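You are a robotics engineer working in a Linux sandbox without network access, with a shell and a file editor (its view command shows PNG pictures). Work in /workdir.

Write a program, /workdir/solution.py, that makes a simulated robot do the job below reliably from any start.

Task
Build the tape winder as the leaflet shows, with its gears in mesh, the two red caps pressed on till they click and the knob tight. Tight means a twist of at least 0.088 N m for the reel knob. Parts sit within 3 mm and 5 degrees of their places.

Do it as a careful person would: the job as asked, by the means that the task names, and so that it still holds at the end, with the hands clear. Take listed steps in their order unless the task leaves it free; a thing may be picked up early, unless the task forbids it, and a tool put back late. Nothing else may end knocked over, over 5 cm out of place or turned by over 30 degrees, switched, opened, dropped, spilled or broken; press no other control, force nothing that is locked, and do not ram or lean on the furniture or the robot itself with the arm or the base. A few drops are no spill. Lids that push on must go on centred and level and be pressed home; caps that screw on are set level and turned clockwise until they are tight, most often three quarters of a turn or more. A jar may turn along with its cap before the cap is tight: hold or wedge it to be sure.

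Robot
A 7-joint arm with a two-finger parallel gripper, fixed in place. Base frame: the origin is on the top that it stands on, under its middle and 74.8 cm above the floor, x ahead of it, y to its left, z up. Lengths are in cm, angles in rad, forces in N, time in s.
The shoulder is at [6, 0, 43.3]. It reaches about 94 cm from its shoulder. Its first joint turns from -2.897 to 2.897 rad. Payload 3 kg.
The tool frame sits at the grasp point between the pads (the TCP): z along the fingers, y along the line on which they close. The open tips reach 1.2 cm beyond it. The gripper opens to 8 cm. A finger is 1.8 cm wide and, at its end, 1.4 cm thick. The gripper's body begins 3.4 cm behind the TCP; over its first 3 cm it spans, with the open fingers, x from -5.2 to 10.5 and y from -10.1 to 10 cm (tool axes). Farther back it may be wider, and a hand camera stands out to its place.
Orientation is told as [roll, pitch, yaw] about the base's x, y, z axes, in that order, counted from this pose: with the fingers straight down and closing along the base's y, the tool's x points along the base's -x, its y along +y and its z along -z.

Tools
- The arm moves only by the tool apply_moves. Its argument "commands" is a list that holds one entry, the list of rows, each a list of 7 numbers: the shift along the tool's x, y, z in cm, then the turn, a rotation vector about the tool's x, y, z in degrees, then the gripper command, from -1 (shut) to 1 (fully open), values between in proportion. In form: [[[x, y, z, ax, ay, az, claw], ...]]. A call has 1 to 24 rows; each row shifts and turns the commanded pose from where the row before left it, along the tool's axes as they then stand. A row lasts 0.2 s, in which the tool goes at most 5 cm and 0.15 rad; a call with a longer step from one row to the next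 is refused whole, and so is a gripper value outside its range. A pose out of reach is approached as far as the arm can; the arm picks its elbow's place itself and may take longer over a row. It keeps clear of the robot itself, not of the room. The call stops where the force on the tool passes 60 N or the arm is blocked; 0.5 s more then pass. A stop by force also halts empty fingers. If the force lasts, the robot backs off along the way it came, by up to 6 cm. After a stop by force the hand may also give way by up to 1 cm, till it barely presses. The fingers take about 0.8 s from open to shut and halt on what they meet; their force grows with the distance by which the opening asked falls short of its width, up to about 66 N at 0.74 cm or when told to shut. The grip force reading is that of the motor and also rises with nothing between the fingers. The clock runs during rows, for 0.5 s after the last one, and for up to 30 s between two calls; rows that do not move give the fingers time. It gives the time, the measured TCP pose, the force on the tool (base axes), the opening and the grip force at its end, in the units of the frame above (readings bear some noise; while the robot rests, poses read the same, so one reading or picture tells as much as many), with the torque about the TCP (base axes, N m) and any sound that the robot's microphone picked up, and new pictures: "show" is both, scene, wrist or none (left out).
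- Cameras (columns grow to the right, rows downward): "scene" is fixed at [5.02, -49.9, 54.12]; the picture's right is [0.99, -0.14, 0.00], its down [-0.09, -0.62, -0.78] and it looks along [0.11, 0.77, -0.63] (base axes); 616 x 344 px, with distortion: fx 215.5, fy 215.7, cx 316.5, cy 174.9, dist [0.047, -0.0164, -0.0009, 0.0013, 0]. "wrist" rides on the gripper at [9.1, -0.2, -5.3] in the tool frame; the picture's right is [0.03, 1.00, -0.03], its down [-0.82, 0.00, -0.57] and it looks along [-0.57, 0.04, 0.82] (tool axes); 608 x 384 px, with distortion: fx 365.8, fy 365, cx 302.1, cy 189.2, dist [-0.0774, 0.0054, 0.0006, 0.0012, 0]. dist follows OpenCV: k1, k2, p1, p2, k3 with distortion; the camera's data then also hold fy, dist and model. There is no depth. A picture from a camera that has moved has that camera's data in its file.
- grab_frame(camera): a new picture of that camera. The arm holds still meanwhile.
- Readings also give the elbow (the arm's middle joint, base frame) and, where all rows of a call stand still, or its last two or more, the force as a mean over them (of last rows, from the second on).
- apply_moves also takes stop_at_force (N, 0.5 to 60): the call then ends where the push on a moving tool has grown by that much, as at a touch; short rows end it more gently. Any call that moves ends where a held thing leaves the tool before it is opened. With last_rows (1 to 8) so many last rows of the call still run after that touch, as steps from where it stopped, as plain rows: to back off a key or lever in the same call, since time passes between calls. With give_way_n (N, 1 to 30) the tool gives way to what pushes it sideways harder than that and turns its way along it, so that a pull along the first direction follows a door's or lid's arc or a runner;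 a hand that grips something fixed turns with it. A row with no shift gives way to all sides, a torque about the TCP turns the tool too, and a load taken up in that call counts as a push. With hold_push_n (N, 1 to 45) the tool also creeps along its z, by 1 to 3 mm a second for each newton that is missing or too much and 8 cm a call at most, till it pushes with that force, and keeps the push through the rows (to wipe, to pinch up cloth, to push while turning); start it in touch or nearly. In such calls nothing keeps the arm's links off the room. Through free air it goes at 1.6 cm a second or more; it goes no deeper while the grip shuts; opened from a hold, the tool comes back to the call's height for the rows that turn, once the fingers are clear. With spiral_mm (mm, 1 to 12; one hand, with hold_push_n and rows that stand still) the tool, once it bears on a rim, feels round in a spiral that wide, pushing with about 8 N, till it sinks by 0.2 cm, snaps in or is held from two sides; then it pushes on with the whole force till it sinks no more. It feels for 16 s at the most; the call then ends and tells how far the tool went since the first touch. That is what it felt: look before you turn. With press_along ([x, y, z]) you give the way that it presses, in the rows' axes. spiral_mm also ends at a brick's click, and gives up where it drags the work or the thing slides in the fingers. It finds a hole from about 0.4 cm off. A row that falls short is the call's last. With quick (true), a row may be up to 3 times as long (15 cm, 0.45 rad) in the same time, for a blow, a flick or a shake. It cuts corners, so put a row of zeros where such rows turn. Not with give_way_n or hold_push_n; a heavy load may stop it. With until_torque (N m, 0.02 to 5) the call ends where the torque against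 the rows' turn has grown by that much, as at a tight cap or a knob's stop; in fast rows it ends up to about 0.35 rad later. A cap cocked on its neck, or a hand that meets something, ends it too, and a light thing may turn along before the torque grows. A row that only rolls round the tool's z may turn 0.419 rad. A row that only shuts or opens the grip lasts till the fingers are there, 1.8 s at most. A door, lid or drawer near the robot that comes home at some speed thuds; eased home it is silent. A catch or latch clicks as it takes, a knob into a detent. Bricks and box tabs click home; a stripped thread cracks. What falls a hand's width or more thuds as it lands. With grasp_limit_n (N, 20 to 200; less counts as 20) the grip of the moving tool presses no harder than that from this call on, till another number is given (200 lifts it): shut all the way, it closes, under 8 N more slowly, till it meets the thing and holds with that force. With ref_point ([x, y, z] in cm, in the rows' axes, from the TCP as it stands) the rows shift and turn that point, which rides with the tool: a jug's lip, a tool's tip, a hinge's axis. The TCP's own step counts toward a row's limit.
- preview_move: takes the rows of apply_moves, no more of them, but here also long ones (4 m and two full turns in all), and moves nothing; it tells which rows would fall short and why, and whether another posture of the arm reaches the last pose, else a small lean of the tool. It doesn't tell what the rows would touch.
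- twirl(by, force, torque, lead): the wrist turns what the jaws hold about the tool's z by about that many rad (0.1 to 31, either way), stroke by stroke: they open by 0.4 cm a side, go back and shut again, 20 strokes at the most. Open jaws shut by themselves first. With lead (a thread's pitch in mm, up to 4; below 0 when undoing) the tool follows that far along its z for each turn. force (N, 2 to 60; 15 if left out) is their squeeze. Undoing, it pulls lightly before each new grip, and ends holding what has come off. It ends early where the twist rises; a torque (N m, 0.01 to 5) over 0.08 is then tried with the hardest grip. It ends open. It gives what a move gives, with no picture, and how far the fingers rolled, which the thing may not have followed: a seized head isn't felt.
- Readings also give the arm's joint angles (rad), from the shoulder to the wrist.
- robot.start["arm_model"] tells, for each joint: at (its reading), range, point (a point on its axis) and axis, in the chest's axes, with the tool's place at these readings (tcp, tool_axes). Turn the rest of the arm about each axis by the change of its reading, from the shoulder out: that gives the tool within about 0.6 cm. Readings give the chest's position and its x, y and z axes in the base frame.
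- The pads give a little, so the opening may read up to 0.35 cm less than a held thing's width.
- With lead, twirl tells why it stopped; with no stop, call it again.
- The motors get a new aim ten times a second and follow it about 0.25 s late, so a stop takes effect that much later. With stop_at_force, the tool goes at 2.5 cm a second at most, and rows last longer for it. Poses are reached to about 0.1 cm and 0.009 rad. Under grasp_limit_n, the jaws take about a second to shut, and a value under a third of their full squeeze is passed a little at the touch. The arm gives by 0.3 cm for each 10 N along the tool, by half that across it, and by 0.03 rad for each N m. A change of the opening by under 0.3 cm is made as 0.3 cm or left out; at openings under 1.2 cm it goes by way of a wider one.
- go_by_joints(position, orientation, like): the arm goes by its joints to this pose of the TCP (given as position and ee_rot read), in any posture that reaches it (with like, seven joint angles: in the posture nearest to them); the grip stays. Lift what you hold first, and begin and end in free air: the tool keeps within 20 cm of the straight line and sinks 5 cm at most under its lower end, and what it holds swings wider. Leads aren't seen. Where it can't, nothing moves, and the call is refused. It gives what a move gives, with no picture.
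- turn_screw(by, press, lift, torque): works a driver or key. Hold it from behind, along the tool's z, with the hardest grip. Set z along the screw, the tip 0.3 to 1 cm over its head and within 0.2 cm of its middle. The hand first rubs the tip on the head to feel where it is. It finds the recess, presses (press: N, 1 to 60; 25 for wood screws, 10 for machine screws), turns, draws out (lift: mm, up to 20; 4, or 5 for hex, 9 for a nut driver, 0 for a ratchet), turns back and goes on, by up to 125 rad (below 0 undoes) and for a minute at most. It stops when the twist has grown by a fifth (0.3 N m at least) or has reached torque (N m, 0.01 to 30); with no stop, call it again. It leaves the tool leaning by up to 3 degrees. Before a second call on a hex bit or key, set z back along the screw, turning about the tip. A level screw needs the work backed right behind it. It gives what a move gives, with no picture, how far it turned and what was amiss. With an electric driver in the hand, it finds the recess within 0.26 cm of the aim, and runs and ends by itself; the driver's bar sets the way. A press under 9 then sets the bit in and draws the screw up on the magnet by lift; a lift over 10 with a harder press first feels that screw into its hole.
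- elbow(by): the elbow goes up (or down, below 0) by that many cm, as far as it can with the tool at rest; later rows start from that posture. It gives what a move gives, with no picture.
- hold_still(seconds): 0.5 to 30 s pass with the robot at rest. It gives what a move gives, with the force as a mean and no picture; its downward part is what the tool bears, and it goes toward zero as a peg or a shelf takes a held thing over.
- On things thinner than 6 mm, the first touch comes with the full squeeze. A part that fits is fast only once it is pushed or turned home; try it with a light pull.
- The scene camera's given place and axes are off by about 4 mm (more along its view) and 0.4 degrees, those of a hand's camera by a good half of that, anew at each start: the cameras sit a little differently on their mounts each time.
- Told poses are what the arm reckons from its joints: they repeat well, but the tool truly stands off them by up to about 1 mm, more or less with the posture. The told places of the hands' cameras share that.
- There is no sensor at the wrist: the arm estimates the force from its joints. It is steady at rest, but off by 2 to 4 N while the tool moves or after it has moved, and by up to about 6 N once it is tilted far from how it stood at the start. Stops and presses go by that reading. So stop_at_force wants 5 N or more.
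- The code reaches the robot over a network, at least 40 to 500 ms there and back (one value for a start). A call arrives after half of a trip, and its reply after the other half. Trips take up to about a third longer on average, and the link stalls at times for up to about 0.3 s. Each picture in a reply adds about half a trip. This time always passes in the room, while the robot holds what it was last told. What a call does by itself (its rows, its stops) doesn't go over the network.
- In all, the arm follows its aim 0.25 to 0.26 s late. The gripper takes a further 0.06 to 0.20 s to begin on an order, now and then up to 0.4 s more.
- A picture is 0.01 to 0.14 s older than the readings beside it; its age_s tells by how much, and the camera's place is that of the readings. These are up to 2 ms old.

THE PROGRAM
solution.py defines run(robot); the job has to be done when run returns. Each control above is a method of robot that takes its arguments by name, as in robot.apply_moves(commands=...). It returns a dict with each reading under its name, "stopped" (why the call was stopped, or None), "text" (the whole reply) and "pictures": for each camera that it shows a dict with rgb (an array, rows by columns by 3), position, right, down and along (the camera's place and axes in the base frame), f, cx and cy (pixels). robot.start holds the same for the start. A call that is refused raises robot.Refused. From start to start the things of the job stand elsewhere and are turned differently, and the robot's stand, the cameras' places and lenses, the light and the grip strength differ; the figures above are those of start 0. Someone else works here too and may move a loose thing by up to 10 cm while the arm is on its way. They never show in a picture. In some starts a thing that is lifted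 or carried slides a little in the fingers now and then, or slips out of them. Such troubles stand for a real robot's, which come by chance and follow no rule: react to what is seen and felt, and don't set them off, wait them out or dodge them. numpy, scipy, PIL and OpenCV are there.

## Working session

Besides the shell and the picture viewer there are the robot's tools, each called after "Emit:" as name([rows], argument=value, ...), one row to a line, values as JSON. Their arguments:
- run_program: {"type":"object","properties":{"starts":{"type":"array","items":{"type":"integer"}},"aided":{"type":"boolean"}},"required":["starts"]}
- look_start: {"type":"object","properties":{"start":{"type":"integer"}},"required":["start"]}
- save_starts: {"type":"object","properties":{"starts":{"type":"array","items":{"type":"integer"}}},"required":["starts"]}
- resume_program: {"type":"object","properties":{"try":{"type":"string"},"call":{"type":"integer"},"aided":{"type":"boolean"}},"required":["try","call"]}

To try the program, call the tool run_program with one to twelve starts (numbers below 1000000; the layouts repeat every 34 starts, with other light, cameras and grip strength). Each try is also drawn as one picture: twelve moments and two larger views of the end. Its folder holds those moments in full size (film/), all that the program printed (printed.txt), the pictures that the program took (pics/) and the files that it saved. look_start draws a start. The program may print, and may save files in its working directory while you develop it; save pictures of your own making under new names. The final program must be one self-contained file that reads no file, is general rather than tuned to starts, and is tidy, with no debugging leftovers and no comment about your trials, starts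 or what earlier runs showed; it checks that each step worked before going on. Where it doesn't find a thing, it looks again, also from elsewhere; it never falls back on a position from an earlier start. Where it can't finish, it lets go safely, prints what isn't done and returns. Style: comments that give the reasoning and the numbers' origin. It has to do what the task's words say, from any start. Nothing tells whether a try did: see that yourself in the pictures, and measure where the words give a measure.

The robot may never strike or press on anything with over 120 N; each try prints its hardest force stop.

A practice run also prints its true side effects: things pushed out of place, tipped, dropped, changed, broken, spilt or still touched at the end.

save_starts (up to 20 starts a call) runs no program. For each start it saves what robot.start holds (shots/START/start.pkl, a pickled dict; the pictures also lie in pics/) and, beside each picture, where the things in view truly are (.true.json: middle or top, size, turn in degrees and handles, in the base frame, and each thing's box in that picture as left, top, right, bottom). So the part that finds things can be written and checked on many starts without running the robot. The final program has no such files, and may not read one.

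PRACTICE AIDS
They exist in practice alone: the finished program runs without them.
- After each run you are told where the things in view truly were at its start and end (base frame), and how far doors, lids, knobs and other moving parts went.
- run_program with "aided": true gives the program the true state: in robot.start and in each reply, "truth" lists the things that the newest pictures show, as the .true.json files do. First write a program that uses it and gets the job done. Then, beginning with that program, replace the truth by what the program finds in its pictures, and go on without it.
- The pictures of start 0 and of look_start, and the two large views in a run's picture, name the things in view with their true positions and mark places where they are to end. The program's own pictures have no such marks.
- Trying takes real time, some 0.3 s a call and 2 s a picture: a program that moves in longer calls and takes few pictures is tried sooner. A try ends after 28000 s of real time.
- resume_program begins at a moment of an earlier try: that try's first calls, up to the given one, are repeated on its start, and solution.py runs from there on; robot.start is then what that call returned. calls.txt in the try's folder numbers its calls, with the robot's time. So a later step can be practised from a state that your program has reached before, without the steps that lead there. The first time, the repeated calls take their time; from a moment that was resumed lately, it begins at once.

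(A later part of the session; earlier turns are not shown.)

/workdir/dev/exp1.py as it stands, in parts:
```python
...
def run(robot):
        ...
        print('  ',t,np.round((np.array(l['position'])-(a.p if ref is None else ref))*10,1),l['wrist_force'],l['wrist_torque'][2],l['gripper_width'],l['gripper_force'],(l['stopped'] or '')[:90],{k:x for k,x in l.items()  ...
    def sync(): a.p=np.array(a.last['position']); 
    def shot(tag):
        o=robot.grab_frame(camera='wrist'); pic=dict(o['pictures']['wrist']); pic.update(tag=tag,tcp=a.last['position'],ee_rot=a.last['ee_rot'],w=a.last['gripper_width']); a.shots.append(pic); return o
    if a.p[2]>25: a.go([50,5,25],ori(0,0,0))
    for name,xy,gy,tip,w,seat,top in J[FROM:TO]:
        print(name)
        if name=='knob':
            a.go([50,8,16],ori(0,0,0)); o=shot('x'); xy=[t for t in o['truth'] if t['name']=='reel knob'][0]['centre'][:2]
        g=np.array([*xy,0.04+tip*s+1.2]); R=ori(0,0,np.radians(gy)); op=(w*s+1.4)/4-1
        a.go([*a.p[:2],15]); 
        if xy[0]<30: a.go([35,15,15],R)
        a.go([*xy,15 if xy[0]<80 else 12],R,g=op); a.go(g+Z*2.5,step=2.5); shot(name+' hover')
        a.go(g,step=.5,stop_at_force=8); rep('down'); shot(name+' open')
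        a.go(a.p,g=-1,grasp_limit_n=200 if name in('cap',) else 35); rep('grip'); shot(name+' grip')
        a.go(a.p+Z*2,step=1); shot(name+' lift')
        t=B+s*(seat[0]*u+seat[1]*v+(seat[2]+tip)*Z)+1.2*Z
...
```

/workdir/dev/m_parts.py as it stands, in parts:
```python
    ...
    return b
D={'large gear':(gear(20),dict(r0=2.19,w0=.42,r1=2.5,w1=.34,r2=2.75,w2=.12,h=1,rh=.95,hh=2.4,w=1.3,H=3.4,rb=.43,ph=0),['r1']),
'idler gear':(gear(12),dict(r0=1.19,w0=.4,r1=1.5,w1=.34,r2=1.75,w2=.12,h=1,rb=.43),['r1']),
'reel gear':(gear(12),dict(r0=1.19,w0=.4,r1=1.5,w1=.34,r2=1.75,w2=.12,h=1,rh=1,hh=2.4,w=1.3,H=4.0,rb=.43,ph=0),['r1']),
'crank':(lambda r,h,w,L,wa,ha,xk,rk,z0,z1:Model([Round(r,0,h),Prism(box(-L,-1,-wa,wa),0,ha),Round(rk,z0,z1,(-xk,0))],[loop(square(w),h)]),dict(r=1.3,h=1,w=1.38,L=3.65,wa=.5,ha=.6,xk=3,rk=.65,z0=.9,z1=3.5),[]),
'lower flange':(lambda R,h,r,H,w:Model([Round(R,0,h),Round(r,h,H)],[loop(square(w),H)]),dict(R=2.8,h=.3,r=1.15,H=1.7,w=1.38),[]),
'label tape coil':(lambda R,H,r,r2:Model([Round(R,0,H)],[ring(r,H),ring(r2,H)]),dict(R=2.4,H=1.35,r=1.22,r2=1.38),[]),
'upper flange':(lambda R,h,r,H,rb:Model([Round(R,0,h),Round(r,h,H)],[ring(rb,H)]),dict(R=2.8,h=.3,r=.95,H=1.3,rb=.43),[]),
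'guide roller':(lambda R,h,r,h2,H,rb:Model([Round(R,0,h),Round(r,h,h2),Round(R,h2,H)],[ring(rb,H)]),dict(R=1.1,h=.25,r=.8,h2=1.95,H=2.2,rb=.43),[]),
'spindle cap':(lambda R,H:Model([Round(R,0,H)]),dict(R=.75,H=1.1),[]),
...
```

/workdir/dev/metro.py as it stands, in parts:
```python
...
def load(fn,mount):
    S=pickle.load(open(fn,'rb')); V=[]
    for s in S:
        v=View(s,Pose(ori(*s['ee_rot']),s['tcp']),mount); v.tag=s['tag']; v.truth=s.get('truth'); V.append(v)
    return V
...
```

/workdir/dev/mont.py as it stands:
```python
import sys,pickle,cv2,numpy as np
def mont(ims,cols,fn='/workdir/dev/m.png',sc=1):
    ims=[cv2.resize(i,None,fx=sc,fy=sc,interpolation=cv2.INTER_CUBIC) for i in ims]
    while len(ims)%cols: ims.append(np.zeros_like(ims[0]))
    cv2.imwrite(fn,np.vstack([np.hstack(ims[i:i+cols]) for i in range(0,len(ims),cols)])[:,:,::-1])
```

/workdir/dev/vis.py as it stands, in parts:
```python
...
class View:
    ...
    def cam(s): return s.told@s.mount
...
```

View /workdir/dev/m.png

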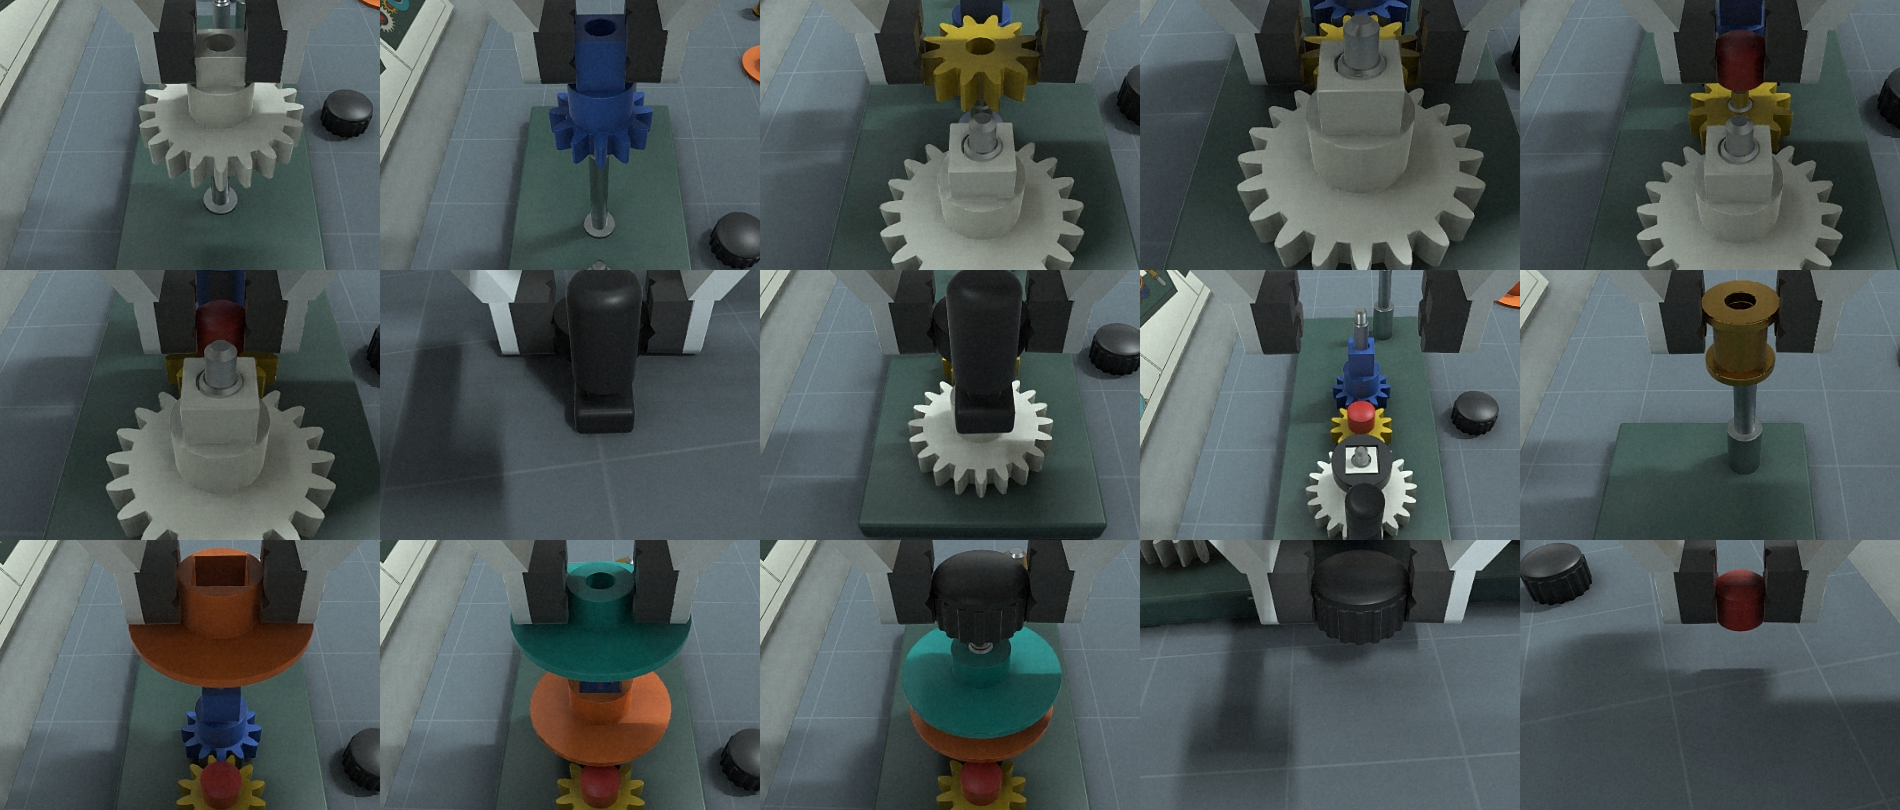

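```bash
mkdir -p /workdir/src; cd /workdir/src; cat > a_geometry.py <<'E'
"""Builds the tape winder as its leaflet shows.

The hand camera is calibrated on the winder's base. Every part is then found by its colour,
measured by fitting its drawing to the edges in the pictures, taken, measured again between the
fingers and lowered on to its spindle under a force stop. Units are cm, rad and N.
"""
import itertools
from dataclasses import dataclass

import cv2
import numpy as np
from scipy.spatial.transform import Rotation

# ---------------------------------------------------------------------------------------------
# Poses and pictures
# ---------------------------------------------------------------------------------------------

X, Y, Z = np.eye(3)
FINGERS_DOWN = np.diag([-1.0, 1.0, -1.0])   # the tool's axes at roll = pitch = yaw = 0


def turn(vector):
    return Rotation.from_rotvec(vector).as_matrix()


def turn_vector(matrix):
    return Rotation.from_matrix(matrix).as_rotvec()


def tool_axes(roll, pitch, yaw):
    return Rotation.from_euler("xyz", [roll, pitch, yaw]).as_matrix() @ FINGERS_DOWN


def norm(v):
    return np.linalg.norm(v, axis=-1)


def unit(v):
    return v / np.maximum(norm(v), 1e-12)[..., None]


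def wrap(angle, period=2 * np.pi):
    return (angle + period / 2) % period - period / 2


class Pose:
    """A frame: its axes are the columns of R, its origin is p."""

    def __init__(self, R=np.eye(3), p=(0, 0, 0)):
        self.R, self.p = np.array(R, float), np.array(p, float)

    def __matmul__(self, other):
        return Pose(self.R @ other.R, self.R @ other.p + self.p)

    def inv(self):
        return Pose(self.R.T, -self.R.T @ self.p)

    def out(self, points):
        return np.asarray(points, float) @ self.R.T + self.p

    def into(self, points):
        return (np.asarray(points, float) - self.p) @ self.R

    def shifted(self, by):
        return Pose(self.R, self.p + by)

    def toward(self, other, share):
        swing = turn(share * turn_vector(other.R @ self.R.T))
        return Pose(swing @ self.R, self.p + share * (other.p - self.p))

    def angle_to(self, other):
        return norm(turn_vector(other.R @ self.R.T))

    @property
    def yaw(self):
        return np.arctan2(self.R[1, 0], self.R[0, 0])

    @property
    def tilt(self):
        return np.arccos(np.clip(self.R[2, 2], -1, 1))


class View:
    """A picture with its camera. `mount` is the camera's true pose in its told one; all views of
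    the hand camera share that object, so that a calibration also corrects the earlier ones."""

    def __init__(self, picture, mount=Pose(), tool=None, opening=8.0):
        self.rgb = np.ascontiguousarray(picture["rgb"])
        self.image = cv2.GaussianBlur(self.rgb.astype(np.float32), (0, 0), 0.6)
        axes = np.column_stack([picture["right"], picture["down"], picture["along"]])
        self.told = Pose(turn(turn_vector(axes)), picture["position"])
        self.focal = np.array([picture["f"], picture.get("fy", picture["f"])])
        self.middle = np.array([picture["cx"], picture["cy"]])
        self.dist = np.array(picture.get("dist", np.zeros(5)), float)
        self.mount, self.tool, self.opening = mount, tool, opening

    @property
    def camera(self):
        return self.told @ self.mount

    def project(self, points):
        q = self.camera.into(points)
        depth = np.maximum(q[..., 2], 1e-2)
        x, y = q[..., 0] / depth, q[..., 1] / depth
        k1, k2, p1, p2, k3 = self.dist
        x, y = np.clip(x, -4, 4), np.clip(y, -4, 4)
        rr = np.minimum(x * x + y * y, 4.0)     # the lens model folds back outside the picture
        gain = 1 + rr * (k1 + rr * (k2 + rr * k3))
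        bent = [x * gain + 2 * p1 * x * y + p2 * (rr + 2 * x * x),
                y * gain + 2 * p2 * x * y + p1 * (rr + 2 * y * y)]
        return np.stack(bent, -1) * self.focal + self.middle

    def on_level(self, pixel, height):
        """The point at that height which the pixel shows."""
        lens = np.array([[self.focal[0], 0, self.middle[0]],
                         [0, self.focal[1], self.middle[1]], [0, 0, 1]])
        flat = cv2.undistortPoints(np.array([[pixel]], float), lens, self.dist)[0, 0]
        ray = self.camera.R @ [*flat, 1.0]
        return self.camera.p + ray * (height - self.camera.p[2]) / min(ray[2], -1e-3)

    def framed(self, pixels, border=3):
        return np.all((pixels > border) & (pixels < np.array(self.rgb.shape[1::-1]) - 1 - border), -1)


def sample(image, pixels, method=cv2.INTER_LINEAR):
    """The image's values at a table of pixel places."""
    pixels = pixels.astype(np.float32)
    return cv2.remap(image, pixels[..., 0], pixels[..., 1], method, borderMode=cv2.BORDER_REPLICATE)


E
cd ../dev; cat > findbase.py <<'E'
exec(open('../src/a_geometry.py').read())
import pickle,time
from mont import mont
def spot_base(view):
    cell=0.5
    grid=np.arange(-100,100,cell)
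    points=np.dstack([*np.meshgrid(grid,grid),np.full((len(grid),)*2,1.5)])
    pixels=view.project(points); shown=view.framed(pixels)
    r,g,b=np.log(sample(view.image,pixels)+10).transpose(2,0,1)
    green=g-(r+b)/2
    green=np.clip(green-np.median(green[shown]),-0.03,0.15) if shown.any() else green
    blue=np.clip(b-r-np.median((b-r)[shown]),-0.05,0.2)
    layers=np.dstack([green*shown,blue*shown,shown]).astype(np.float32)
    best=(-1,None)
    for yaw in np.radians(np.arange(-90,90,3)):
        frame=Pose(turn(Z*yaw))
        u,v=np.meshgrid(np.arange(0,110,cell),np.arange(-45,55,cell))
        m=sample(layers,(frame.out(np.dstack([u,v,0*u]))[...,:2]-grid[0])/cell)
        def mean(du,dv,lu,lv):
            s=cv2.blur(m,(int(lu/cell)|1,int(lv/cell)|1))
            s=np.roll(s,(-int(dv/cell),-int(du/cell)),(0,1))
            return s[...,:2]/np.maximum(s[...,2:],0.5)
        sides=[mean(0,6.5,19,2),mean(0,-6.5,19,2),mean(12.5,0,2,8),mean(-12.5,0,2,8)]
        sc=(mean(0,0,19,8.5)-np.mean(sides,0))[...,0]
        sides=[mean(0,12,58,3),mean(0,-21.5,58,3),mean(35,-5,3,26),mean(-35,-5,3,26)]
        sc2=(mean(0,-5,62,28)-np.mean(sides,0))[...,1]
        t=(sc+0.6*sc2)*((u>35)&(u<72)&(v>-22)&(v<38))
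        k=np.unravel_index(t.argmax(),t.shape)
        if t[k]>best[0]: best=(t[k],Pose(frame.R,frame.out([u[k],v[k],0.3])),sc[k],sc2[k])
    return best
L=pickle.load(open('layouts.pkl','rb'))
def get(s,n): return next((t for t in L[s%34].values() if t['name']==n),None)
np.set_printoptions(precision=1,suppress=True)
for s in range(36):
    d=pickle.load(open(f'../shots/{s}/start.pkl','rb')); b=get(s,'winder base') or get(s,'work board'); ps=Pose(turn(Z*np.radians(b['yaw'])),[*b['centre'][:2],0])
    t=time.time(); r=spot_base(View(d['pictures']['scene']))
    w=d['pictures']['wrist']; tool=Pose(tool_axes(*d['ee_rot']),d['position'])
    print(s,'%.3f %.3f'%(r[2],r[3]),ps.into(r[1].p)[:2],round(np.degrees(r[1].yaw)-b['yaw']),'tcp',ps.into(d['position']),'sh',ps.into([6,0,0])[:2],'cam',tool.into(w['position']),(w['along']@tool.R*100).round())
print(time.time()-t)
E
python3 findbase.py
```

```text
0 0.112 0.125 [0.4 0.9] 1 tcp [-13.4 -41.6  31.4] sh [-49.1  -8.6] cam [ 9.  -0.2 -5.3] [-57.   4.  82.]
1 0.125 0.123 [-0.  -0.3] 0 tcp [-32.2  19.9  26.7] sh [-49.6 -13.2] cam [ 8.2  0.2 -5. ] [-51.  -4.  86.]
2 0.090 0.106 [-0.2  5.4] 1 tcp [  1.2 -31.7  27.9] sh [-41.2  -1.8] cam [ 9.3 -0.3 -5.3] [-52.  -6.  85.]
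3 0.110 0.122 [ 0.2 -0.4] -3 tcp [  0.4 -22.5  25.6] sh [-44.7   3.2] cam [ 8.4 -0.2 -5. ] [-61.  -5.  79.]
4 0.094 0.080 [-0.3 -0.6] 1 tcp [ -1.5 -25.8  25.8] sh [-43.1  -0.6] cam [ 9.   0.5 -5.1] [-56.  -4.  83.]
5 0.136 0.131 [ 0.3 -0. ] 0 tcp [  3.1 -12.   27.2] sh [-47.5 -10. ] cam [ 9.  -0.4 -5. ] [-51.   2.  86.]
6 0.132 0.107 [-0.8 -0.1] -1 tcp [-25.5  16.6  29.1] sh [-48.1 -14.3] cam [ 9.1  0.1 -5. ] [-63.  -5.  78.]
7 0.096 0.111 [-0.2 -0.5] 1 tcp [ -0.5 -10.9  32.4] sh [-44.8  -8.1] cam [ 8.7  0.  -5.4] [-60.  -5.  80.]
8 0.118 0.121 [-1.   0.3] 0 tcp [-11.4   0.9  32.7] sh [-52.5 -10.6] cam [ 8.4 -0.2 -4.9] [-58.  -3.  81.]
9 0.123 0.115 [-0.7 -0.5] -1 tcp [ -1.4 -38.1  24.7] sh [-41.6  -0.9] cam [ 8.7 -0.  -5.4] [-52.   0.  85.]
10 0.127 0.130 [ 0.4 -0.5] 1 tcp [-1.7 18.3 25.9] sh [-44.   -8.8] cam [ 8.9 -0.6 -5.1] [-61.   6.  79.]
11 0.108 0.126 [-0.9  0.4] 2 tcp [ -2.7 -10.6  34.8] sh [-45.2  -8.9] cam [ 8.4  0.  -5.1] [-54.  -3.  84.]
12 0.097 0.135 [-0.2 -0.1] 0 tcp [  0.1 -13.9  24.3] sh [-41.7  -9.1] cam [ 9.2  0.3 -5.1] [-62.  -7.  78.]
13 0.134 0.124 [ 0.4 -0.1] -1 tcp [-8.7 -5.6 28.8] sh [-47.  -14.7] cam [ 8.7 -0.2 -5.3] [-60.   2.  80.]
14 0.123 0.135 [-0.8 -0.7] 0 tcp [-3.9  4.7 31.1] sh [-47.4 -18.2] cam [ 9.4 -0.3 -5.4] [-51.   2.  86.]
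15 0.122 0.126 [-0.8  0.4] 1 tcp [-1.2 15.6 24.6] sh [-45.1  -8.9] cam [ 8.5 -0.4 -5. ] [-49.   5.  87.]
16 0.126 0.131 [0.4 0.3] 1 tcp [-2.6 -5.1 35. ] sh [-52.9 -11.6] cam [ 8.8  0.2 -5.5] [-54.  -4.  84.]
17 0.093 0.099 [-0.5  1.1] 0 tcp [-5.5  4.6 33.1] sh [-44.8  -8.1] cam [ 9.  -0.4 -5.4] [-53.   1.  85.]
18 0.121 0.136 [-0.8  1.2] 0 tcp [-14.2 -30.3  29.1] sh [-40.3  -2.6] cam [ 9.1 -0.4 -5.4] [-54.   3.  84.]
19 0.117 0.104 [-0.  -0.2] 1 tcp [ -5.8 -27.9  34.1] sh [-46.9 -14.5] cam [ 8.2  0.4 -4.9] [-49.   4.  87.]
20 0.138 0.117 [ 0.4 -1.1] 1 tcp [ -3.8 -22.3  34.4] sh [-42.2  -8.9] cam [ 9.1  0.5 -5. ] [-52.  -2.  85.]
21 0.113 0.096 [-0.  -0.7] 2 tcp [ 0.8 -7.3 28.7] sh [-47.7  -3.3] cam [ 8.3 -0.3 -5.1] [-62.   1.  78.]
22 0.117 0.150 [-0.1 -0. ] -1 tcp [-3.7  6.8 33.6] sh [-53.1  -2.4] cam [ 8.8  0.5 -5. ] [-53.   6.  84.]
23 0.121 0.139 [ 0.  -1.1] 0 tcp [-3.   4.1 27.3] sh [-51.  -11.6] cam [ 8.5 -0.4 -5.3] [-55.  -2.  84.]
24 0.104 0.118 [0.4 4.4] -1 tcp [-13.1 -29.4  30.1] sh [-51.8 -12. ] cam [ 8.6 -0.3 -5.5] [-50.  -5.  86.]
25 0.103 0.132 [-0.6 -0.3] 1 tcp [-5.8 12.  28.8] sh [-46.  -12.3] cam [ 8.4 -0.2 -5.2] [-54.  -4.  84.]
26 0.124 0.097 [ 0.3 -1. ] 2 tcp [-4.6 -2.2 24.8] sh [-53.1 -11. ] cam [ 9.  -0.6 -4.9] [-52.  -3.  85.]
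27 0.123 0.112 [-0.4 -0.9] -1 tcp [ -6.3 -22.8  28. ] sh [-47.1  -9.4] cam [ 9.1 -0.6 -5.4] [-52.   1.  86.]
28 0.121 0.117 [-1.4 -0.7] -1 tcp [-20.6  17.8  25.8] sh [-48.1 -12.6] cam [ 8.3 -0.1 -5. ] [-59.  -4.  81.]
29 0.120 0.149 [-0.4  0.5] -1 tcp [ 5.2  7.7 25.6] sh [-40.7  -7.3] cam [ 8.8  0.1 -5. ] [-50.  -1.  87.]
30 0.121 0.116 [ 0.1 -0.5] 0 tcp [-8.6 11.6 26.3] sh [-49.7  -0.7] cam [ 8.5 -0.6 -5. ] [-51.   7.  86.]
31 0.063 0.104 [-0.5 -1.3] -2 tcp [-10.9 -24.3  26.9] sh [-50.5  -5.3] cam [ 8.9  0.5 -5. ] [-56.   4.  83.]
32 0.143 0.109 [ 0.1 -0.4] 1 tcp [ -2.7 -22.9  35.2] sh [-49.2   2.8] cam [ 8.2 -0.1 -4.9] [-52.   3.  86.]
33 0.134 0.138 [0.7 0.7] -2 tcp [-5.7 10.5 33.9] sh [-42.3 -12.5] cam [ 8.3 -0.1 -4.9] [-58.  -2.  82.]
34 0.134 0.138 [ 0.4 -0.1] 1 tcp [-6.8 -1.6 34.1] sh [-49.1  -8.6] cam [ 8.2 -0.1 -5. ] [-52.   4.  85.]
35 0.123 0.113 [ 0.5 -0.3] 0 tcp [-11.7 -33.   29.4] sh [-49.6 -13.2] cam [ 8.6  0.3 -5.1] [-61.  -3.  79.]
0.4560256004333496
```

```bash
cd /workdir/src; cat > b_shapes.py <<'E'
# ---------------------------------------------------------------------------------------------
# Drawings: every thing is a stack of upright cylinders and prisms
# ---------------------------------------------------------------------------------------------

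SPACING = 0.12      # between the points of an edge: about 3 pixels at working distance


def line(a, b, spacing=SPACING):
    """Points along an edge. Each row holds the point and the edge's direction."""
    a, b = np.array(a, float), np.array(b, float)
    n = max(1, round(norm(b - a) / spacing))
    return np.c_[a + np.outer((np.arange(n) + 0.5) / n, b - a), np.tile(unit(b - a), (n, 1))]


def loop(corners, z, spacing=SPACING):
    return np.vstack([line([*a, z], [*b, z], spacing) for a, b in zip(corners, np.roll(corners, -1, 0))])


def ring(radius, z, at=(0, 0)):
    a = np.linspace(0, 2 * np.pi, int(2 * np.pi * radius / SPACING) + 1, endpoint=False)
    c, s = np.cos(a), np.sin(a)
    return np.c_[at[0] + radius * c, at[1] + radius * s, 0 * a + z, -s, c, 0 * a]


def oblong(x0, x1, half_width):
    return np.array([[x0, -half_width], [x1, -half_width], [x1, half_width], [x0, half_width]])


def square(side):
    return oblong(-side / 2, side / 2, side / 2)


def teeth(count):
    """Outline of a gear of module 2.5 mm with a tooth on its x axis."""
    pitch = 0.125 * count
    flank = [(r, np.arcsin(width / 2 / r))
             for r, width in ((pitch - 0.315, 0.42), (pitch, 0.34), (pitch + 0.247, 0.125))]
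    tooth = [(r, -a) for r, a in flank] + flank[::-1]
    return np.array([[r * np.cos(a + at), r * np.sin(a + at)]
                     for at in np.arange(count) * 2 * np.pi / count for r, a in tooth])


class Cylinder:
    SKIN = 0.012    # taken off in sight tests, so that a solid doesn't hide its own visible edges

    def __init__(self, radius, z0, z1, at=(0, 0)):
        self.radius, self.z0, self.z1, self.at = radius, z0, z1, np.array(at, float)
        self.rims = np.vstack([ring(radius, z0, at), ring(radius, z1, at)])

    def edges(self, eye):
        away = eye[:2] - self.at
        if norm(away) < 1.05 * self.radius:
            return self.rims
        grazing = np.arctan2(away[1], away[0]) + np.array([-1, 1]) * np.arccos(self.radius / norm(away))
        sides = self.at + self.radius * np.c_[np.cos(grazing), np.sin(grazing)]
        return np.vstack([self.rims] + [line([*q, self.z0], [*q, self.z1]) for q in sides])

    def span(self, points, eye):
        """From which share to which the lines from the points to the eye run in the cylinder."""
        start, way = points[:, :2] - self.at, eye - points
        aa = np.maximum((way[:, :2] ** 2).sum(1), 1e-12)
        nearest = -(start * way[:, :2]).sum(1) / aa
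        half = np.sqrt(np.maximum(nearest ** 2 - ((start ** 2).sum(1) - (self.radius - self.SKIN) ** 2) / aa, 0))
        rise = np.where(abs(way[:, 2]) < 1e-9, 1e-9, way[:, 2])
        faces = (np.array([[self.z0 + self.SKIN], [self.z1 - self.SKIN]]) - points[:, 2]) / rise
        return (np.maximum(np.maximum(nearest - half, faces.min(0)), 0),
                np.minimum(np.minimum(nearest + half, faces.max(0)), 1))

    def hides(self, points, eye):
        enter, leave = self.span(points, eye)
        return leave > enter


class Prism(Cylinder):
    """Its outline has one radius in each direction from its middle."""

    def __init__(self, corners, z0, z1, spacing=SPACING):
        at = corners.mean(0)
        super().__init__(norm(corners - at).max(), z0, z1, at)
        self.corners = corners
        self.rims = np.vstack([loop(corners, z0, spacing), loop(corners, z1, spacing)])
        self.uprights = np.array([line([*q, z0], [*q, z1], 1.5 * spacing) for q in corners])
        sides = unit(np.roll(corners, -1, 0) - corners)
        self.after = np.c_[sides[:, 1], -sides[:, 0]]       # outward normals beside each corner
        self.before = np.roll(self.after, 1, 0)
        outline = loop(corners, 0, 0.02)[:, :2] - at
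        bearings = np.arctan2(outline[:, 1], outline[:, 0])
        self.bearings, self.radii = np.sort(bearings), norm(outline)[np.argsort(bearings)]

    def edges(self, eye):
        away = eye[:2] - self.corners
        sharp = (self.before * self.after).sum(1) < 0.3
        grazed = (self.before * away).sum(1) * (self.after * away).sum(1) < 0
        return np.vstack([self.rims, self.uprights[sharp | grazed].reshape(-1, 6)])

    def hides(self, points, eye):
        enter, leave = self.span(points, eye)
        hidden = leave > enter
        shares = np.linspace(enter[hidden], leave[hidden], 14, axis=1)[..., None]
        q = (points[hidden, None] + shares * (eye - points[hidden, None]))[..., :2] - self.at
        limit = np.interp(np.arctan2(q[..., 1], q[..., 0]), self.bearings, self.radii)
        hidden[hidden] = (norm(q) < limit - self.SKIN).any(1)
        return hidden


class Shape:
    """Solids, and marks on their faces such as the mouths of holes."""

    def __init__(self, solids, marks=()):
        self.solids, self.marks = solids, list(marks)
        self.height = max(s.z1 for s in solids)
        walls = np.vstack([np.c_[s.rims[:, :2], np.full(len(s.rims), z)] for s in solids
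                           for z in np.linspace(s.z0, s.z1, int((s.z1 - s.z0) / 0.5) + 2)])
        self.cloud = walls[np.unique(np.round(walls / 0.3), axis=0, return_index=True)[1]]
        self.middle = (self.cloud.max(0) + self.cloud.min(0)) / 2
        self.radius = norm((self.cloud - self.middle)[:, :2]).max()


@dataclass
class Thing:
    """A drawing at a place and a size."""
    shape: Shape
    pose: Pose
    scale: float

    def at(self, pose):
        return Thing(self.shape, pose, self.scale)

    def place(self, points):
        return self.pose.out(np.asarray(points) * self.scale)

    def local(self, points):
        return self.pose.into(points) / self.scale

    @property
    def cloud(self):
        return self.place(self.shape.cloud)

    @property
    def middle(self):
        return self.place(self.shape.middle)

    def hides(self, points, eye):
        points, eye = self.local(points), self.local(eye)
        return np.any([s.hides(points, eye) for s in self.shape.solids], 0)

    def seen_edges(self, view, others=()):
        """Points and directions of the edges that the view should show."""
        eye = view.camera.p
        edges = np.vstack([s.edges(self.local(eye)) for s in self.shape.solids] + self.shape.marks)
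        points, directions = self.place(edges[:, :3]), edges[:, 3:] @ self.pose.R.T
        seen = view.framed(view.project(points)) & ~behind_fingers(view, points)
        for thing in (self, *others):
            seen[seen] = ~thing.hides(points[seen], eye)
        return points[seen], directions[seen]

    def silhouette(self, view):
        mask = np.zeros(view.rgb.shape[:2], np.uint8)
        for solid in self.shape.solids:
            pixels = np.round(view.project(self.place(solid.rims[:, :3]))).astype(np.int32)
            cv2.fillConvexPoly(mask, cv2.convexHull(pixels), 1)
        return mask > 0


TIP = 1.2           # the fingertips reach so far beyond the TCP


def finger_boxes(opening):
    """Low and high corners, in the tool's frame, of boxes round the fingers. These are 1.8 by
    1.4 cm at their ends and thicken toward the hand."""
    boxes = []
    for z0, z1, half, thick in ((0.2, TIP, 0.9, 1.6), (-1.0, 0.2, 0.95, 2.1), (-3.4, -1.0, 1.05, 2.7)):
        inner, outer = opening / 2, opening / 2 + thick
        boxes += [[[-half, inner, z0], [half, outer, z1]], [[-half, -outer, z0], [half, -inner, z1]]]
    return np.array(boxes)


def lines_cross(points, eye, boxes):
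    """Which of the lines from the points to the eye run through one of the boxes."""
    way = (eye - points)[:, None, None]
    shares = (boxes - points[:, None, None]) / np.where(abs(way) < 1e-9, 1e-9, way)
    return (np.maximum(shares.min(2).max(-1), 0) < np.minimum(shares.max(2).min(-1), 1)).any(1)


def behind_fingers(view, points):
    # The millimetre of margin keeps the fingers' own outline from being taken for a part's.
    boxes = finger_boxes(view.opening) + [[-0.1], [0.1]]
    return lines_cross(view.tool.into(points), view.tool.into(view.camera.p), boxes)


# ---------------------------------------------------------------------------------------------
# The kit. Measured from close pictures and given for a base plate 20 cm long; all of it scales
# with the plate. The base's x runs from the crank to the roller, its y toward the leaflet.
# ---------------------------------------------------------------------------------------------

CRANK_PIN, IDLER_PIN, REEL_PIN, ROLLER_PIN = (-6.192, 0), (-2.13, 0), (0.93, 0), (7.609, -1.602)
PIN_TOPS = {CRANK_PIN: 5.75, IDLER_PIN: 3.35, REEL_PIN: 7.8, ROLLER_PIN: 6.55}
PLATE_TOP = 1.4


def spindle(at, shoulder, tip_radius):
    return [Cylinder(0.776, 1.54, 1.57, at), Cylinder(0.394, 1.57, shoulder, at),
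            Cylinder(tip_radius, shoulder + 0.1, PIN_TOPS[at] - 0.08, at)]


def bored(solids, *radii):
    return Shape(solids, [ring(r, z) for r in radii for z in (0, solids[-1].z1)])


def gear(count, height):
    return bored([Prism(teeth(count), 0, 0.985), Cylinder(1.045, 0.985, 2.39),
                  Prism(square(1.385), 2.39, height)], 0.43)


BASE = Shape([Prism(oblong(-9.969, 9.969, 4.418), 0.35, 1.325, 0.3),
              *spindle(CRANK_PIN, 5.0, 0.277), *spindle(IDLER_PIN, 2.59, 0.277), *spindle(REEL_PIN, 7.02, 0.25),
              Cylinder(0.693, 1.42, 3.77, ROLLER_PIN), Cylinder(0.394, 3.77, 6.48, ROLLER_PIN)])


@dataclass(eq=False)
class Kind:
    name: str
    shape: Shape
    colour: str
    width: float        # between the pads
    tips: float         # height over the part's foot of the lowest place that the pads may touch
    grip_top: float     # and of the highest
    period: float = 0   # degrees of spin after which it is the same again; 0 if it is round
    flats: tuple = ()   # bearings in degrees along which the pads may close; any if there are none
    two_faced: bool = False     # it may go on either way up


QUARTERS = (0, 90, 180, 270)
LARGE_GEAR = Kind("large gear", gear(20, 3.39), "white", 1.4, 2.4, 3.4, 90, QUARTERS)
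REEL_GEAR = Kind("reel gear", gear(12, 3.99), "blue", 1.4, 2.45, 4.0, 90, QUARTERS)
# The idler is held across two gaps, so that each pad bears on two teeth.
IDLER = Kind("idler gear", bored([Prism(teeth(12), 0, 0.985)], 0.43), "yellow", 3.4, 0.05, 1.0,
             30, tuple(range(15, 360, 30)), two_faced=True)
CAP = Kind("red cap", Shape([Cylinder(0.746, 0, 1.04)]), "red", 1.5, 0.05, 1.05)
CRANK = Kind("crank", Shape([Cylinder(1.342, 0, 0.98), Prism(oblong(-3.66, -1.1, 0.63), 0, 0.75),
                             Cylinder(0.69, 1.05, 3.42, (-3.0, 0))],
                            [loop(square(1.48), z) for z in (0, 0.98)]),
             "black", 2.7, 0.03, 1.0, 360, (90, 270))
ROLLER = Kind("guide roller", bored([Cylinder(1.085, 0, 0.27), Cylinder(0.79, 0.27, 1.92),
                                     Cylinder(1.085, 1.92, 2.19)], 0.43),
              "brass", 2.2, 0.7, 2.2, two_faced=True)
LOWER_FLANGE = Kind("lower flange", Shape([Cylinder(2.785, 0, 0.28), Cylinder(1.186, 0.28, 1.685)],
                                          [loop(square(1.485), z) for z in (0, 1.685)]),
                    "orange", 2.4, 0.3, 1.7, 90)
COIL = Kind("tape coil", bored([Cylinder(2.39, 0, 1.335)], 1.25, 1.39), "black", 4.8, 0.05, 1.35,
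            two_faced=True)
UPPER_FLANGE = Kind("upper flange", bored([Cylinder(2.785, 0, 0.28), Cylinder(0.975, 0.28, 1.28)], 0.425),
                    "teal", 2.0, 0.3, 1.3)
KNOB = Kind("reel knob", Shape([Cylinder(1.37, 0, 1.18)]), "black", 2.8, 0.05, 1.2)
KINDS = (LARGE_GEAR, REEL_GEAR, IDLER, CAP, CRANK, ROLLER, LOWER_FLANGE, COIL, UPPER_FLANGE, KNOB)


@dataclass(eq=False)
class Step:
    kind: Kind
    pin: tuple
    seat: float         # height of the part's foot over the board once it is home


# The leaflet's pictures 2 to 10, in their order.
STEPS = (Step(LARGE_GEAR, CRANK_PIN, 1.6), Step(REEL_GEAR, REEL_PIN, 1.6),
         Step(IDLER, IDLER_PIN, 1.6), Step(CAP, IDLER_PIN, 2.65),
         Step(ROLLER, ROLLER_PIN, 3.8), Step(CRANK, CRANK_PIN, 4.0), Step(CAP, CRANK_PIN, 5.05),
         Step(LOWER_FLANGE, REEL_PIN, 4.0), Step(COIL, REEL_PIN, 4.3),
         Step(UPPER_FLANGE, REEL_PIN, 5.7), Step(KNOB, REEL_PIN, 7.05))


E
cat > c_fit.py <<'E'
# ---------------------------------------------------------------------------------------------
# Fitting drawings to pictures
# ---------------------------------------------------------------------------------------------

COARSE_TO_FINE = (7, 5, 3.5, 2.5, 1.5, 1.5)     # pixels within which edges are sought, round by round
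FINE = (3, 2, 1.5, 1.5)


def match_edges(view, points, directions, reach):
    """Seeks a colour step across each edge point. Gives how many pixels off it lies, how distinct
    it is (0 to 1), and how many pixels a shift of the point by a cm along each axis would make."""
    if not len(points):
        return np.zeros(0), np.zeros(0), np.zeros((0, 3))
    pixels = view.project(points)
    slopes = (view.project(points[:, None] + 0.01 * np.eye(3)) - pixels[:, None]) * 100
    along = unit(np.einsum("ni,nij->nj", directions, slopes))
    across = np.c_[-along[:, 1], along[:, 0]]
    offsets = np.arange(-reach - 1, reach + 1.01, 0.5)
    track = pixels[:, None] + across[:, None] * offsets[:, None]
    left, right = (sample(view.image, track + side * along[:, None], cv2.INTER_CUBIC) for side in (-1, 1))
    profile = (left + right) / 2
    step = norm(profile[:, 2:] - profile[:, :-2])
    peaks = (step[:, 1:-1] >= step[:, :-2]) & (step[:, 1:-1] > step[:, 2:])
    # An edge that crosses the track aslant also differs from left to right, and isn't this one.
    aslant = norm(left - right)[:, 2:-2]
    distinct = peaks * step[:, 1:-1] ** 2 / (step[:, 1:-1] ** 2 + aslant ** 2 + 7.0 ** 2)
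    best = (distinct * step[:, 1:-1] ** 0.25 * np.exp(-(offsets[2:-2] / reach) ** 2)).argmax(1)
    rows = np.arange(len(points))
    a, b, c = (step[rows, best + k] for k in range(3))
    miss = offsets[best + 2] + np.clip(0.25 * (a - c) / np.minimum(a - 2 * b + c, -1e-6), -0.25, 0.25)
    return miss, distinct[rows, best], np.einsum("nij,nj->ni", slopes, across)


def robust_step(slopes, misses, weights, reach, prior_slopes, prior_misses):
    """Least squares in which edges far from the consensus count little. The prior's rows come in
    standard deviations; one edge point is worth about one pixel, as neighbours share their errors."""
    step = np.zeros(slopes.shape[1])
    for width in (0.6, 0.4, 0.25, 0.25):
        w = weights / (1 + ((misses - slopes @ step) / (width * reach)) ** 2)
        step = np.linalg.solve(slopes.T @ (slopes * w[:, None]) + prior_slopes.T @ prior_slopes,
                               slopes.T @ (w * misses) + prior_slopes.T @ prior_misses)
    return step


def fit(thing, views, play, reaches=COARSE_TO_FINE, others=(), axes=np.eye(3)):
    """Moves a thing on to its edges in the views. `play` tells how far off it is expected to be:
    three shifts along `axes` and three turns about them."""
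    first = thing.pose
    stiffness = np.kron(np.eye(2), axes.T) / np.array(play, float)[:, None]
    for reach in reaches:
        rows = []
        for view in views:
            points, directions = thing.seen_edges(view, others)
            miss, weight, slope = match_edges(view, points, directions, reach)
            rows.append(np.c_[slope, np.cross(points - thing.pose.p, slope), miss, weight])
        rows = np.vstack(rows)
        back = np.r_[first.p - thing.pose.p, turn_vector(first.R @ thing.pose.R.T)]
        step = robust_step(rows[:, :6], rows[:, 6], rows[:, 7], reach, stiffness, stiffness @ back)
        thing = thing.at(Pose(turn(step[3:]) @ thing.pose.R, thing.pose.p + step[:3]))
    return thing


def support(thing, view, others=()):
    """Which share of a thing's edges the view bears out."""
    miss, weight, _ = match_edges(view, *thing.seen_edges(view, others), 2)
    return (weight * np.exp(-(miss / 0.8) ** 2)).sum() / max(len(miss), 20)


def calibrate(base, views, reaches):
    """Fits the base's pose, the kit's scale and the camera's seat on its mount together. The views
    need different turns and leans of the hand, or the last can't be told from the first."""
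    mount = views[0].mount
    # The mount is said to be off by some 2.5 mm and a quarter degree; the base lies level.
    stiffness = np.diag(1 / np.array([3, 3, 1, 0.003, 0.003, 0.2, 0.05] + [0.25] * 3 + [0.005] * 3))
    for reach in reaches:
        rows = []
        for view in views:
            points, directions = base.seen_edges(view)
            miss, weight, slope = match_edges(view, points, directions, reach)
            arm, camera = points - base.pose.p, view.camera
            rows.append(np.c_[slope, np.cross(arm, slope), (arm * slope).sum(1), -slope @ camera.R,
                              -np.cross(points - camera.p, slope) @ camera.R, miss, weight])
        rows = np.vstack(rows)
        back = np.r_[0, 0, 0, np.cross(base.pose.R[:, 2], Z), 0, -mount.p, -turn_vector(mount.R)]
        step = robust_step(rows[:, :13], rows[:, 13], rows[:, 14], reach, stiffness, stiffness @ back)
        base = Thing(BASE, Pose(turn(step[3:6]) @ base.pose.R, base.pose.p + step[:3]), base.scale * (1 + step[6]))
        moved = mount @ Pose(turn(step[10:]), step[7:10])
        mount.R, mount.p = moved.R, moved.p
    return base


E
cat > e_arm.py <<'E'
# ---------------------------------------------------------------------------------------------
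# The arm
# ---------------------------------------------------------------------------------------------

class Trouble(Exception):
    """A step didn't work out; the text says how."""


class Linkage:
    """The arm's kinematics as the robot tells them, for many postures at once."""

    def __init__(self, start):
        model = start["arm_model"]
        chest = Pose(np.transpose(start["chest axes"]), start["chest position"])
        self.at, self.range = np.array(model["at"]), np.array(model["range"])
        self.points, self.axes = chest.out(model["point"]), unit(np.array(model["axis"]) @ chest.R.T)
        self.tool = Pose(tool_axes(*start["ee_rot"]), start["position"])
        self.shoulder = self.points[0]

    def forward(self, joints):
        """Points on the joints' axes, these axes, and the tool's axes and place."""
        R, p = np.tile(np.eye(3), (len(joints), 1, 1)), np.zeros((len(joints), 3))
        points, axes = [], []
        for point, axis, angle in zip(self.points, self.axes, (joints - self.at).T):
            points.append(R @ point + p)
            axes.append(R @ axis)
            R = R @ turn(np.outer(angle, axis))
            p = points[-1] - R @ point
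        return np.stack(points, 1), np.stack(axes, 1), R @ self.tool.R, R @ self.tool.p + p

    def postures(self, poses, swivel, seed=None):
        """Joint angles for the poses, and which poses they reach. The spare freedom is spent on
        keeping the third joint near `swivel` (above 0 the elbow leans to the right)."""
        goal_R, goal_p = np.array([q.R for q in poses]), np.array([q.p for q in poses])
        low, high = self.range[:, 0] + 0.04, self.range[:, 1] - 0.04
        low[3] = 0.5        # the elbow is straight at 0.47
        if seed is None:
            bearing = np.arctan2(goal_p[:, 1] - self.shoulder[1], goal_p[:, 0] - self.shoulder[0])
            yaw, roll = np.arctan2(-goal_R[:, 0, 1], goal_R[:, 1, 1]), self.range[6].mean()
            joints = np.tile([0, 0.5, swivel, 2.2, 0, 0.4, 0], (len(poses), 1))
            joints[:, 0], joints[:, 6] = bearing - swivel, roll + wrap(bearing - yaw - roll)
        else:
            joints = np.tile(seed, (len(poses), 1))
        liking = np.array([0, 0, 0.3, 0, 0.1, 0, 0])
        for _ in range(45):
            points, axes, R, p = self.forward(joints)
            # A radian weighs as much as 30 cm.
            error = np.c_[goal_p - p, 30 * turn_vector(goal_R @ R.transpose(0, 2, 1))]
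            slopes = np.concatenate([np.cross(axes, p[:, None] - points), 30 * axes], 2)
            pull = (slopes @ error[..., None])[..., 0] + liking * (np.eye(7)[2] * swivel - joints)
            damping = np.ones_like(joints) * (0.3 + 4 * norm(error)[:, None]) + liking
            for _ in range(2):      # the second time with the joints held that press on their limits
                matrix = slopes @ slopes.transpose(0, 2, 1) + damping[..., None] * np.eye(7)
                step = np.linalg.solve(matrix, pull[..., None])[..., 0]
                damping = damping + 1e7 * ((joints <= low) & (step < 0) | (joints >= high) & (step > 0))
            joints = np.clip(joints + step / np.maximum(1, abs(step).max(1) / 0.4)[:, None], low, high)
        return joints, norm(error) < 0.06


class Arm:
    """Moves the tool and keeps the newest readings."""

    def __init__(self, robot):
        self.robot, self.linkage, self.mount = robot, Linkage(robot.start), Pose()
        self.claw, self.sounds = 1.0, ""
        self.note(robot.start)
        self.aim = self.pose        # the commanded pose, from which rows count
        self.camera = self.pose.inv() @ View(robot.start["pictures"]["wrist"]).told

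    def note(self, reply):
        self.pose = Pose(tool_axes(*reply["ee_rot"]), reply["position"])
        self.joints, self.opening = np.array(reply["joint angles"]), reply["gripper_width"]
        self.sounds += " " + str(reply.get("heard", ""))
        self.reply = reply

    def look(self):
        picture = self.robot.grab_frame(camera="wrist")["pictures"]["wrist"]
        return View(picture, self.mount, self.pose, self.opening)

    def glide(self, goal, speed=12.0, **options):
        """Goes straight to the goal at about so many cm a second. Tells whether nothing stopped it."""
        start = self.aim
        count = int(max(norm(goal.p - start.p) / (0.2 * speed), start.angle_to(goal) / 0.12)) + 1
        poses = [start.toward(goal, k / count) for k in range(count + 1)]
        rows = [np.r_[a.into(b.p), np.degrees(turn_vector(a.R.T @ b.R)), self.claw].tolist()
                for a, b in zip(poses, poses[1:])]
        for first in range(0, count, 24):
            self.note(self.robot.apply_moves(commands=[rows[first:first + 24]], **options))
            if self.reply["stopped"] or "out of reach" in self.reply["text"]:
                self.aim = self.pose
                return False
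        self.aim = goal
        return True

    def swing(self, goal, joints):
        """Goes by the joints to the goal in the given posture. Tells whether nothing stopped it."""
        angles = Rotation.from_matrix(goal.R @ FINGERS_DOWN).as_euler("xyz")
        self.note(self.robot.go_by_joints(position=goal.p.tolist(), orientation=angles.tolist(),
                                          like=joints.tolist()))
        self.aim = self.pose if self.reply["stopped"] else goal
        return not self.reply["stopped"]

    def jaws(self, opening, **options):
        self.claw = float(np.clip(opening / 4 - 1, -1, 1))
        self.note(self.robot.apply_moves(commands=[[[0, 0, 0, 0, 0, 0, self.claw]] * 2], **options))


E
cat > f_room.py <<'E'
# ---------------------------------------------------------------------------------------------
# Keeping clear of things
# ---------------------------------------------------------------------------------------------

# The hand's body in the tool's frame: 20 cm long, and slimmer toward the fingers.
HAND_BOXES = np.array([[[-2.2, -10.3, -5.4], [2.2, 10.3, -3.4]], [[-3.2, -10.4, -12.6], [3.2, 10.4, -5.4]]])
# The robot's own mounting plate, the turntable under it, the arm's foot and the mast, in its frame.
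STAND_BOXES = np.array([[[-20, -13.3, 7], [14.8, 24, 10.2]], [[-12, -12, -1], [12, 12, 7]],
                        [[-10, -7.5, 10], [13, 7.5, 24]], [[-19, 12, 10], [-12, 19, 100]]])
# In the base's frame, with some cm to spare: the wall shelves over the back of the bench, and the
# bench beyond the board's far end, where other things lie.
FURNITURE_BOXES = np.array([[[-90, 15, 58], [90, 60, 130]], [[39.5, -25, -1], [80, 25, 5.5]]])
BOARD_THICKNESS = 0.82
SWIVELS = (0.15, 0.7, -0.4)     # the elbow is best a little on the side away from the shelves


def box_gaps(points, boxes):
    """Distance from each point to the nearest of the boxes; below zero inside one."""
    nearest = np.full(points.shape[:-1], np.inf)
    for low, high in boxes:
        beyond = np.maximum(low - points, points - high)
        nearest = np.minimum(nearest, norm(np.maximum(beyond, 0)) + np.minimum(beyond.max(-1), 0))
    return nearest


def box_points(boxes, spacing):
    grids = [np.meshgrid(*[np.linspace(a, b, int((b - a) / spacing) + 2) for a, b in zip(*box)]) for box in boxes]
    return np.vstack([np.reshape(grid, (3, -1)).T for grid in grids])


class Room:
    """What is known to stand round the arm."""

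    def __init__(self, arm, base):
        self.arm, self.base = arm, base
        # Until they are measured, the board is taken to be everywhere and the leaflet to run along
        # all of its back edge.
        self.board = np.array([[-60, -40, -BOARD_THICKNESS], [60, 40, 0]], float)
        self.leaflet, self.leaflet_width = Pose(p=(0, 11, -BOARD_THICKNESS)), 76.0
        self.loose = []         # (kind, thing) of the parts that lie about
        self.mounted = {}       # step: thing
        x, y, z = arm.camera.p
        self.body = np.vstack([HAND_BOXES, [[[x - 1.6, y - 2.4, z - 3.0], [x + 2.4, y + 2.4, z + 1.0]],
                                            [[2, y - 1.5, z - 5.0], [x, y + 1.5, z - 0.3]]]])

    @property
    def bench(self):
        """The base's frame, set level: its origin lies on the board."""
        return Pose(turn(Z * self.base.pose.yaw), self.base.pose.p)

    @property
    def things(self):
        return [self.base, *self.mounted.values(), *(thing for _, thing in self.loose)]

    def floor_gaps(self, points):
        """Distance of points from the bench, the board and the base's plate."""
        plate = np.array([[-10, -4.5, 0], [10, 4.5, PLATE_TOP]]) * self.base.scale
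        top = [[-90, -30, -9], [90, 60, -BOARD_THICKNESS]]
        return box_gaps(self.bench.into(points), [plate, self.board, np.array(top)])

    def wall_gaps(self, points, stand=STAND_BOXES):
        """Distance of points from the furniture, the leaflet and the robot's stand."""
        local = self.bench.into(points)
        x, y, z = np.moveaxis(self.leaflet.into(local), -1, 0)
        leaflet = np.max([abs(x) - self.leaflet_width / 2, z - 29,
                          z * np.sin(LEAFLET_LEAN) - y * np.cos(LEAFLET_LEAN)], 0)
        return np.min([box_gaps(local, FURNITURE_BOXES), box_gaps(points, stand), leaflet], 0)

    def hand_gaps(self, poses, opening, held=None):
        """For each tool pose, how far the fingers with what they hold stay from everything, and how
        far the rest of the hand does. `held` is a thing in the tool's frame."""
        R, p = np.array([q.R for q in poses]), np.array([q.p for q in poses])
        cloud = np.vstack([thing.cloud for thing in self.things])
        cloud = cloud[norm(cloud[:, None] - p).min(1) < 17]
        local = (cloud - p[:, None]) @ R
        fingers = finger_boxes(opening)
        points = box_points(fingers, 0.9)
        if held:
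            fingers = np.vstack([fingers, [[held.cloud.min(0), held.cloud.max(0)]]])
            points = np.vstack([points, held.cloud[::3]])
        gaps = []
        for boxes, own in ((fingers, points), (self.body, box_points(self.body, 2.5))):
            own = own @ R.transpose(0, 2, 1) + p[:, None]
            gaps.append(np.c_[box_gaps(local, boxes), self.floor_gaps(own), self.wall_gaps(own)].min(1))
        return gaps

    def arm_gaps(self, joints):
        """For each posture, how far the links stay from everything. They are taken as balls."""
        points, axes, R, p = self.arm.linkage.forward(joints)
        elbow, wrist, back = points[:, 3], points[:, 4], -R[:, :, 2]
        balls = [(p + 15 * back, 5), (p + 21 * back, 5), (p + 26 * back, 4.5), (wrist, 6),
                 ((2 * wrist + elbow) / 3, 7), ((wrist + 2 * elbow) / 3, 8), (points[:, 2], 7),
                 (elbow + 5 * axes[:, 3], 7), (elbow - 5 * axes[:, 3], 7)]
        middles, radii = np.stack([b[0] for b in balls], 1), np.array([b[1] for b in balls])
        return (np.minimum(self.wall_gaps(middles), self.floor_gaps(middles) - 2) - radii).min(1)

    def reachable(self, poses):
        """Yields the number and a clear posture of each pose that has one, in their order."""
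        for first in range(0, len(poses), 60):
            found = {}
            for swivel in SWIVELS:
                joints, reached = self.arm.linkage.postures(poses[first:first + 60], swivel)
                for k in np.flatnonzero(reached & (self.arm_gaps(joints) > 0.5)):
                    found.setdefault(first + k, joints[k])
            yield from sorted(found.items())

    def swing_is_clear(self, start, end, opening, held):
        """Whether the straight way between two postures is free. Parts can be moved unseen, so it
        also has to pass over the tallest of them (4.4 cm), wherever that may stand."""
        joints = np.linspace(start, end, int(abs(end - start).max() / 0.04) + 3)
        _, _, R, p = self.arm.linkage.forward(joints)
        own = box_points(np.vstack([finger_boxes(opening), self.body]), 30)
        own = np.vstack([own, held.cloud]) if held else own
        if (own @ R[:, 2].T + p[:, 2]).min() < self.base.pose.p[2] + 4.9 or self.arm_gaps(joints).min() < 0:
            return False
        return np.min(self.hand_gaps([Pose(*q) for q in zip(R, p)], opening, held)) > 0.9


E
cd ../dev; cat > m_leaf.py <<'E'
from metro import *
import vis
vis.MARCH=np.array([.05])
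mount=Pose(*pickle.load(open('mount0.pkl','rb'))); V=load('../runs/004_start0/shots.pkl',mount)
def tri(obs):
    A=0;b=0
    for v,uv in obs:
        d=v.ray([uv])[0]; M=np.eye(3)-np.outer(d,d); A=A+M; b=b+M@v.cam.p
    return np.linalg.solve(A,b)
lp=Pose(turn(Z*np.radians(14)),[50.7,44.2,-.8])
print(lp.into(tri([(V[1],(103,141)),(V[4],(1305-1216,21)),(V[5],(202,405-384))])))
print(lp.into(tri([(V[1],(462.5,143)),(V[4],(1807-1216,38)),(V[2],(371,25))])))
print(lp.into(tri([(V[1],(456,298)),(V[4],(1795-1216,251)),(V[2],(359,252))])))
E
python3 m_leaf.py
```

```text
[20.54281822 -9.47196622  0.56222383]
[-20.58463918  -9.45785981   0.56479954]
[-1.98769995e+01  5.09434456e-03  1.59869107e+01]
```

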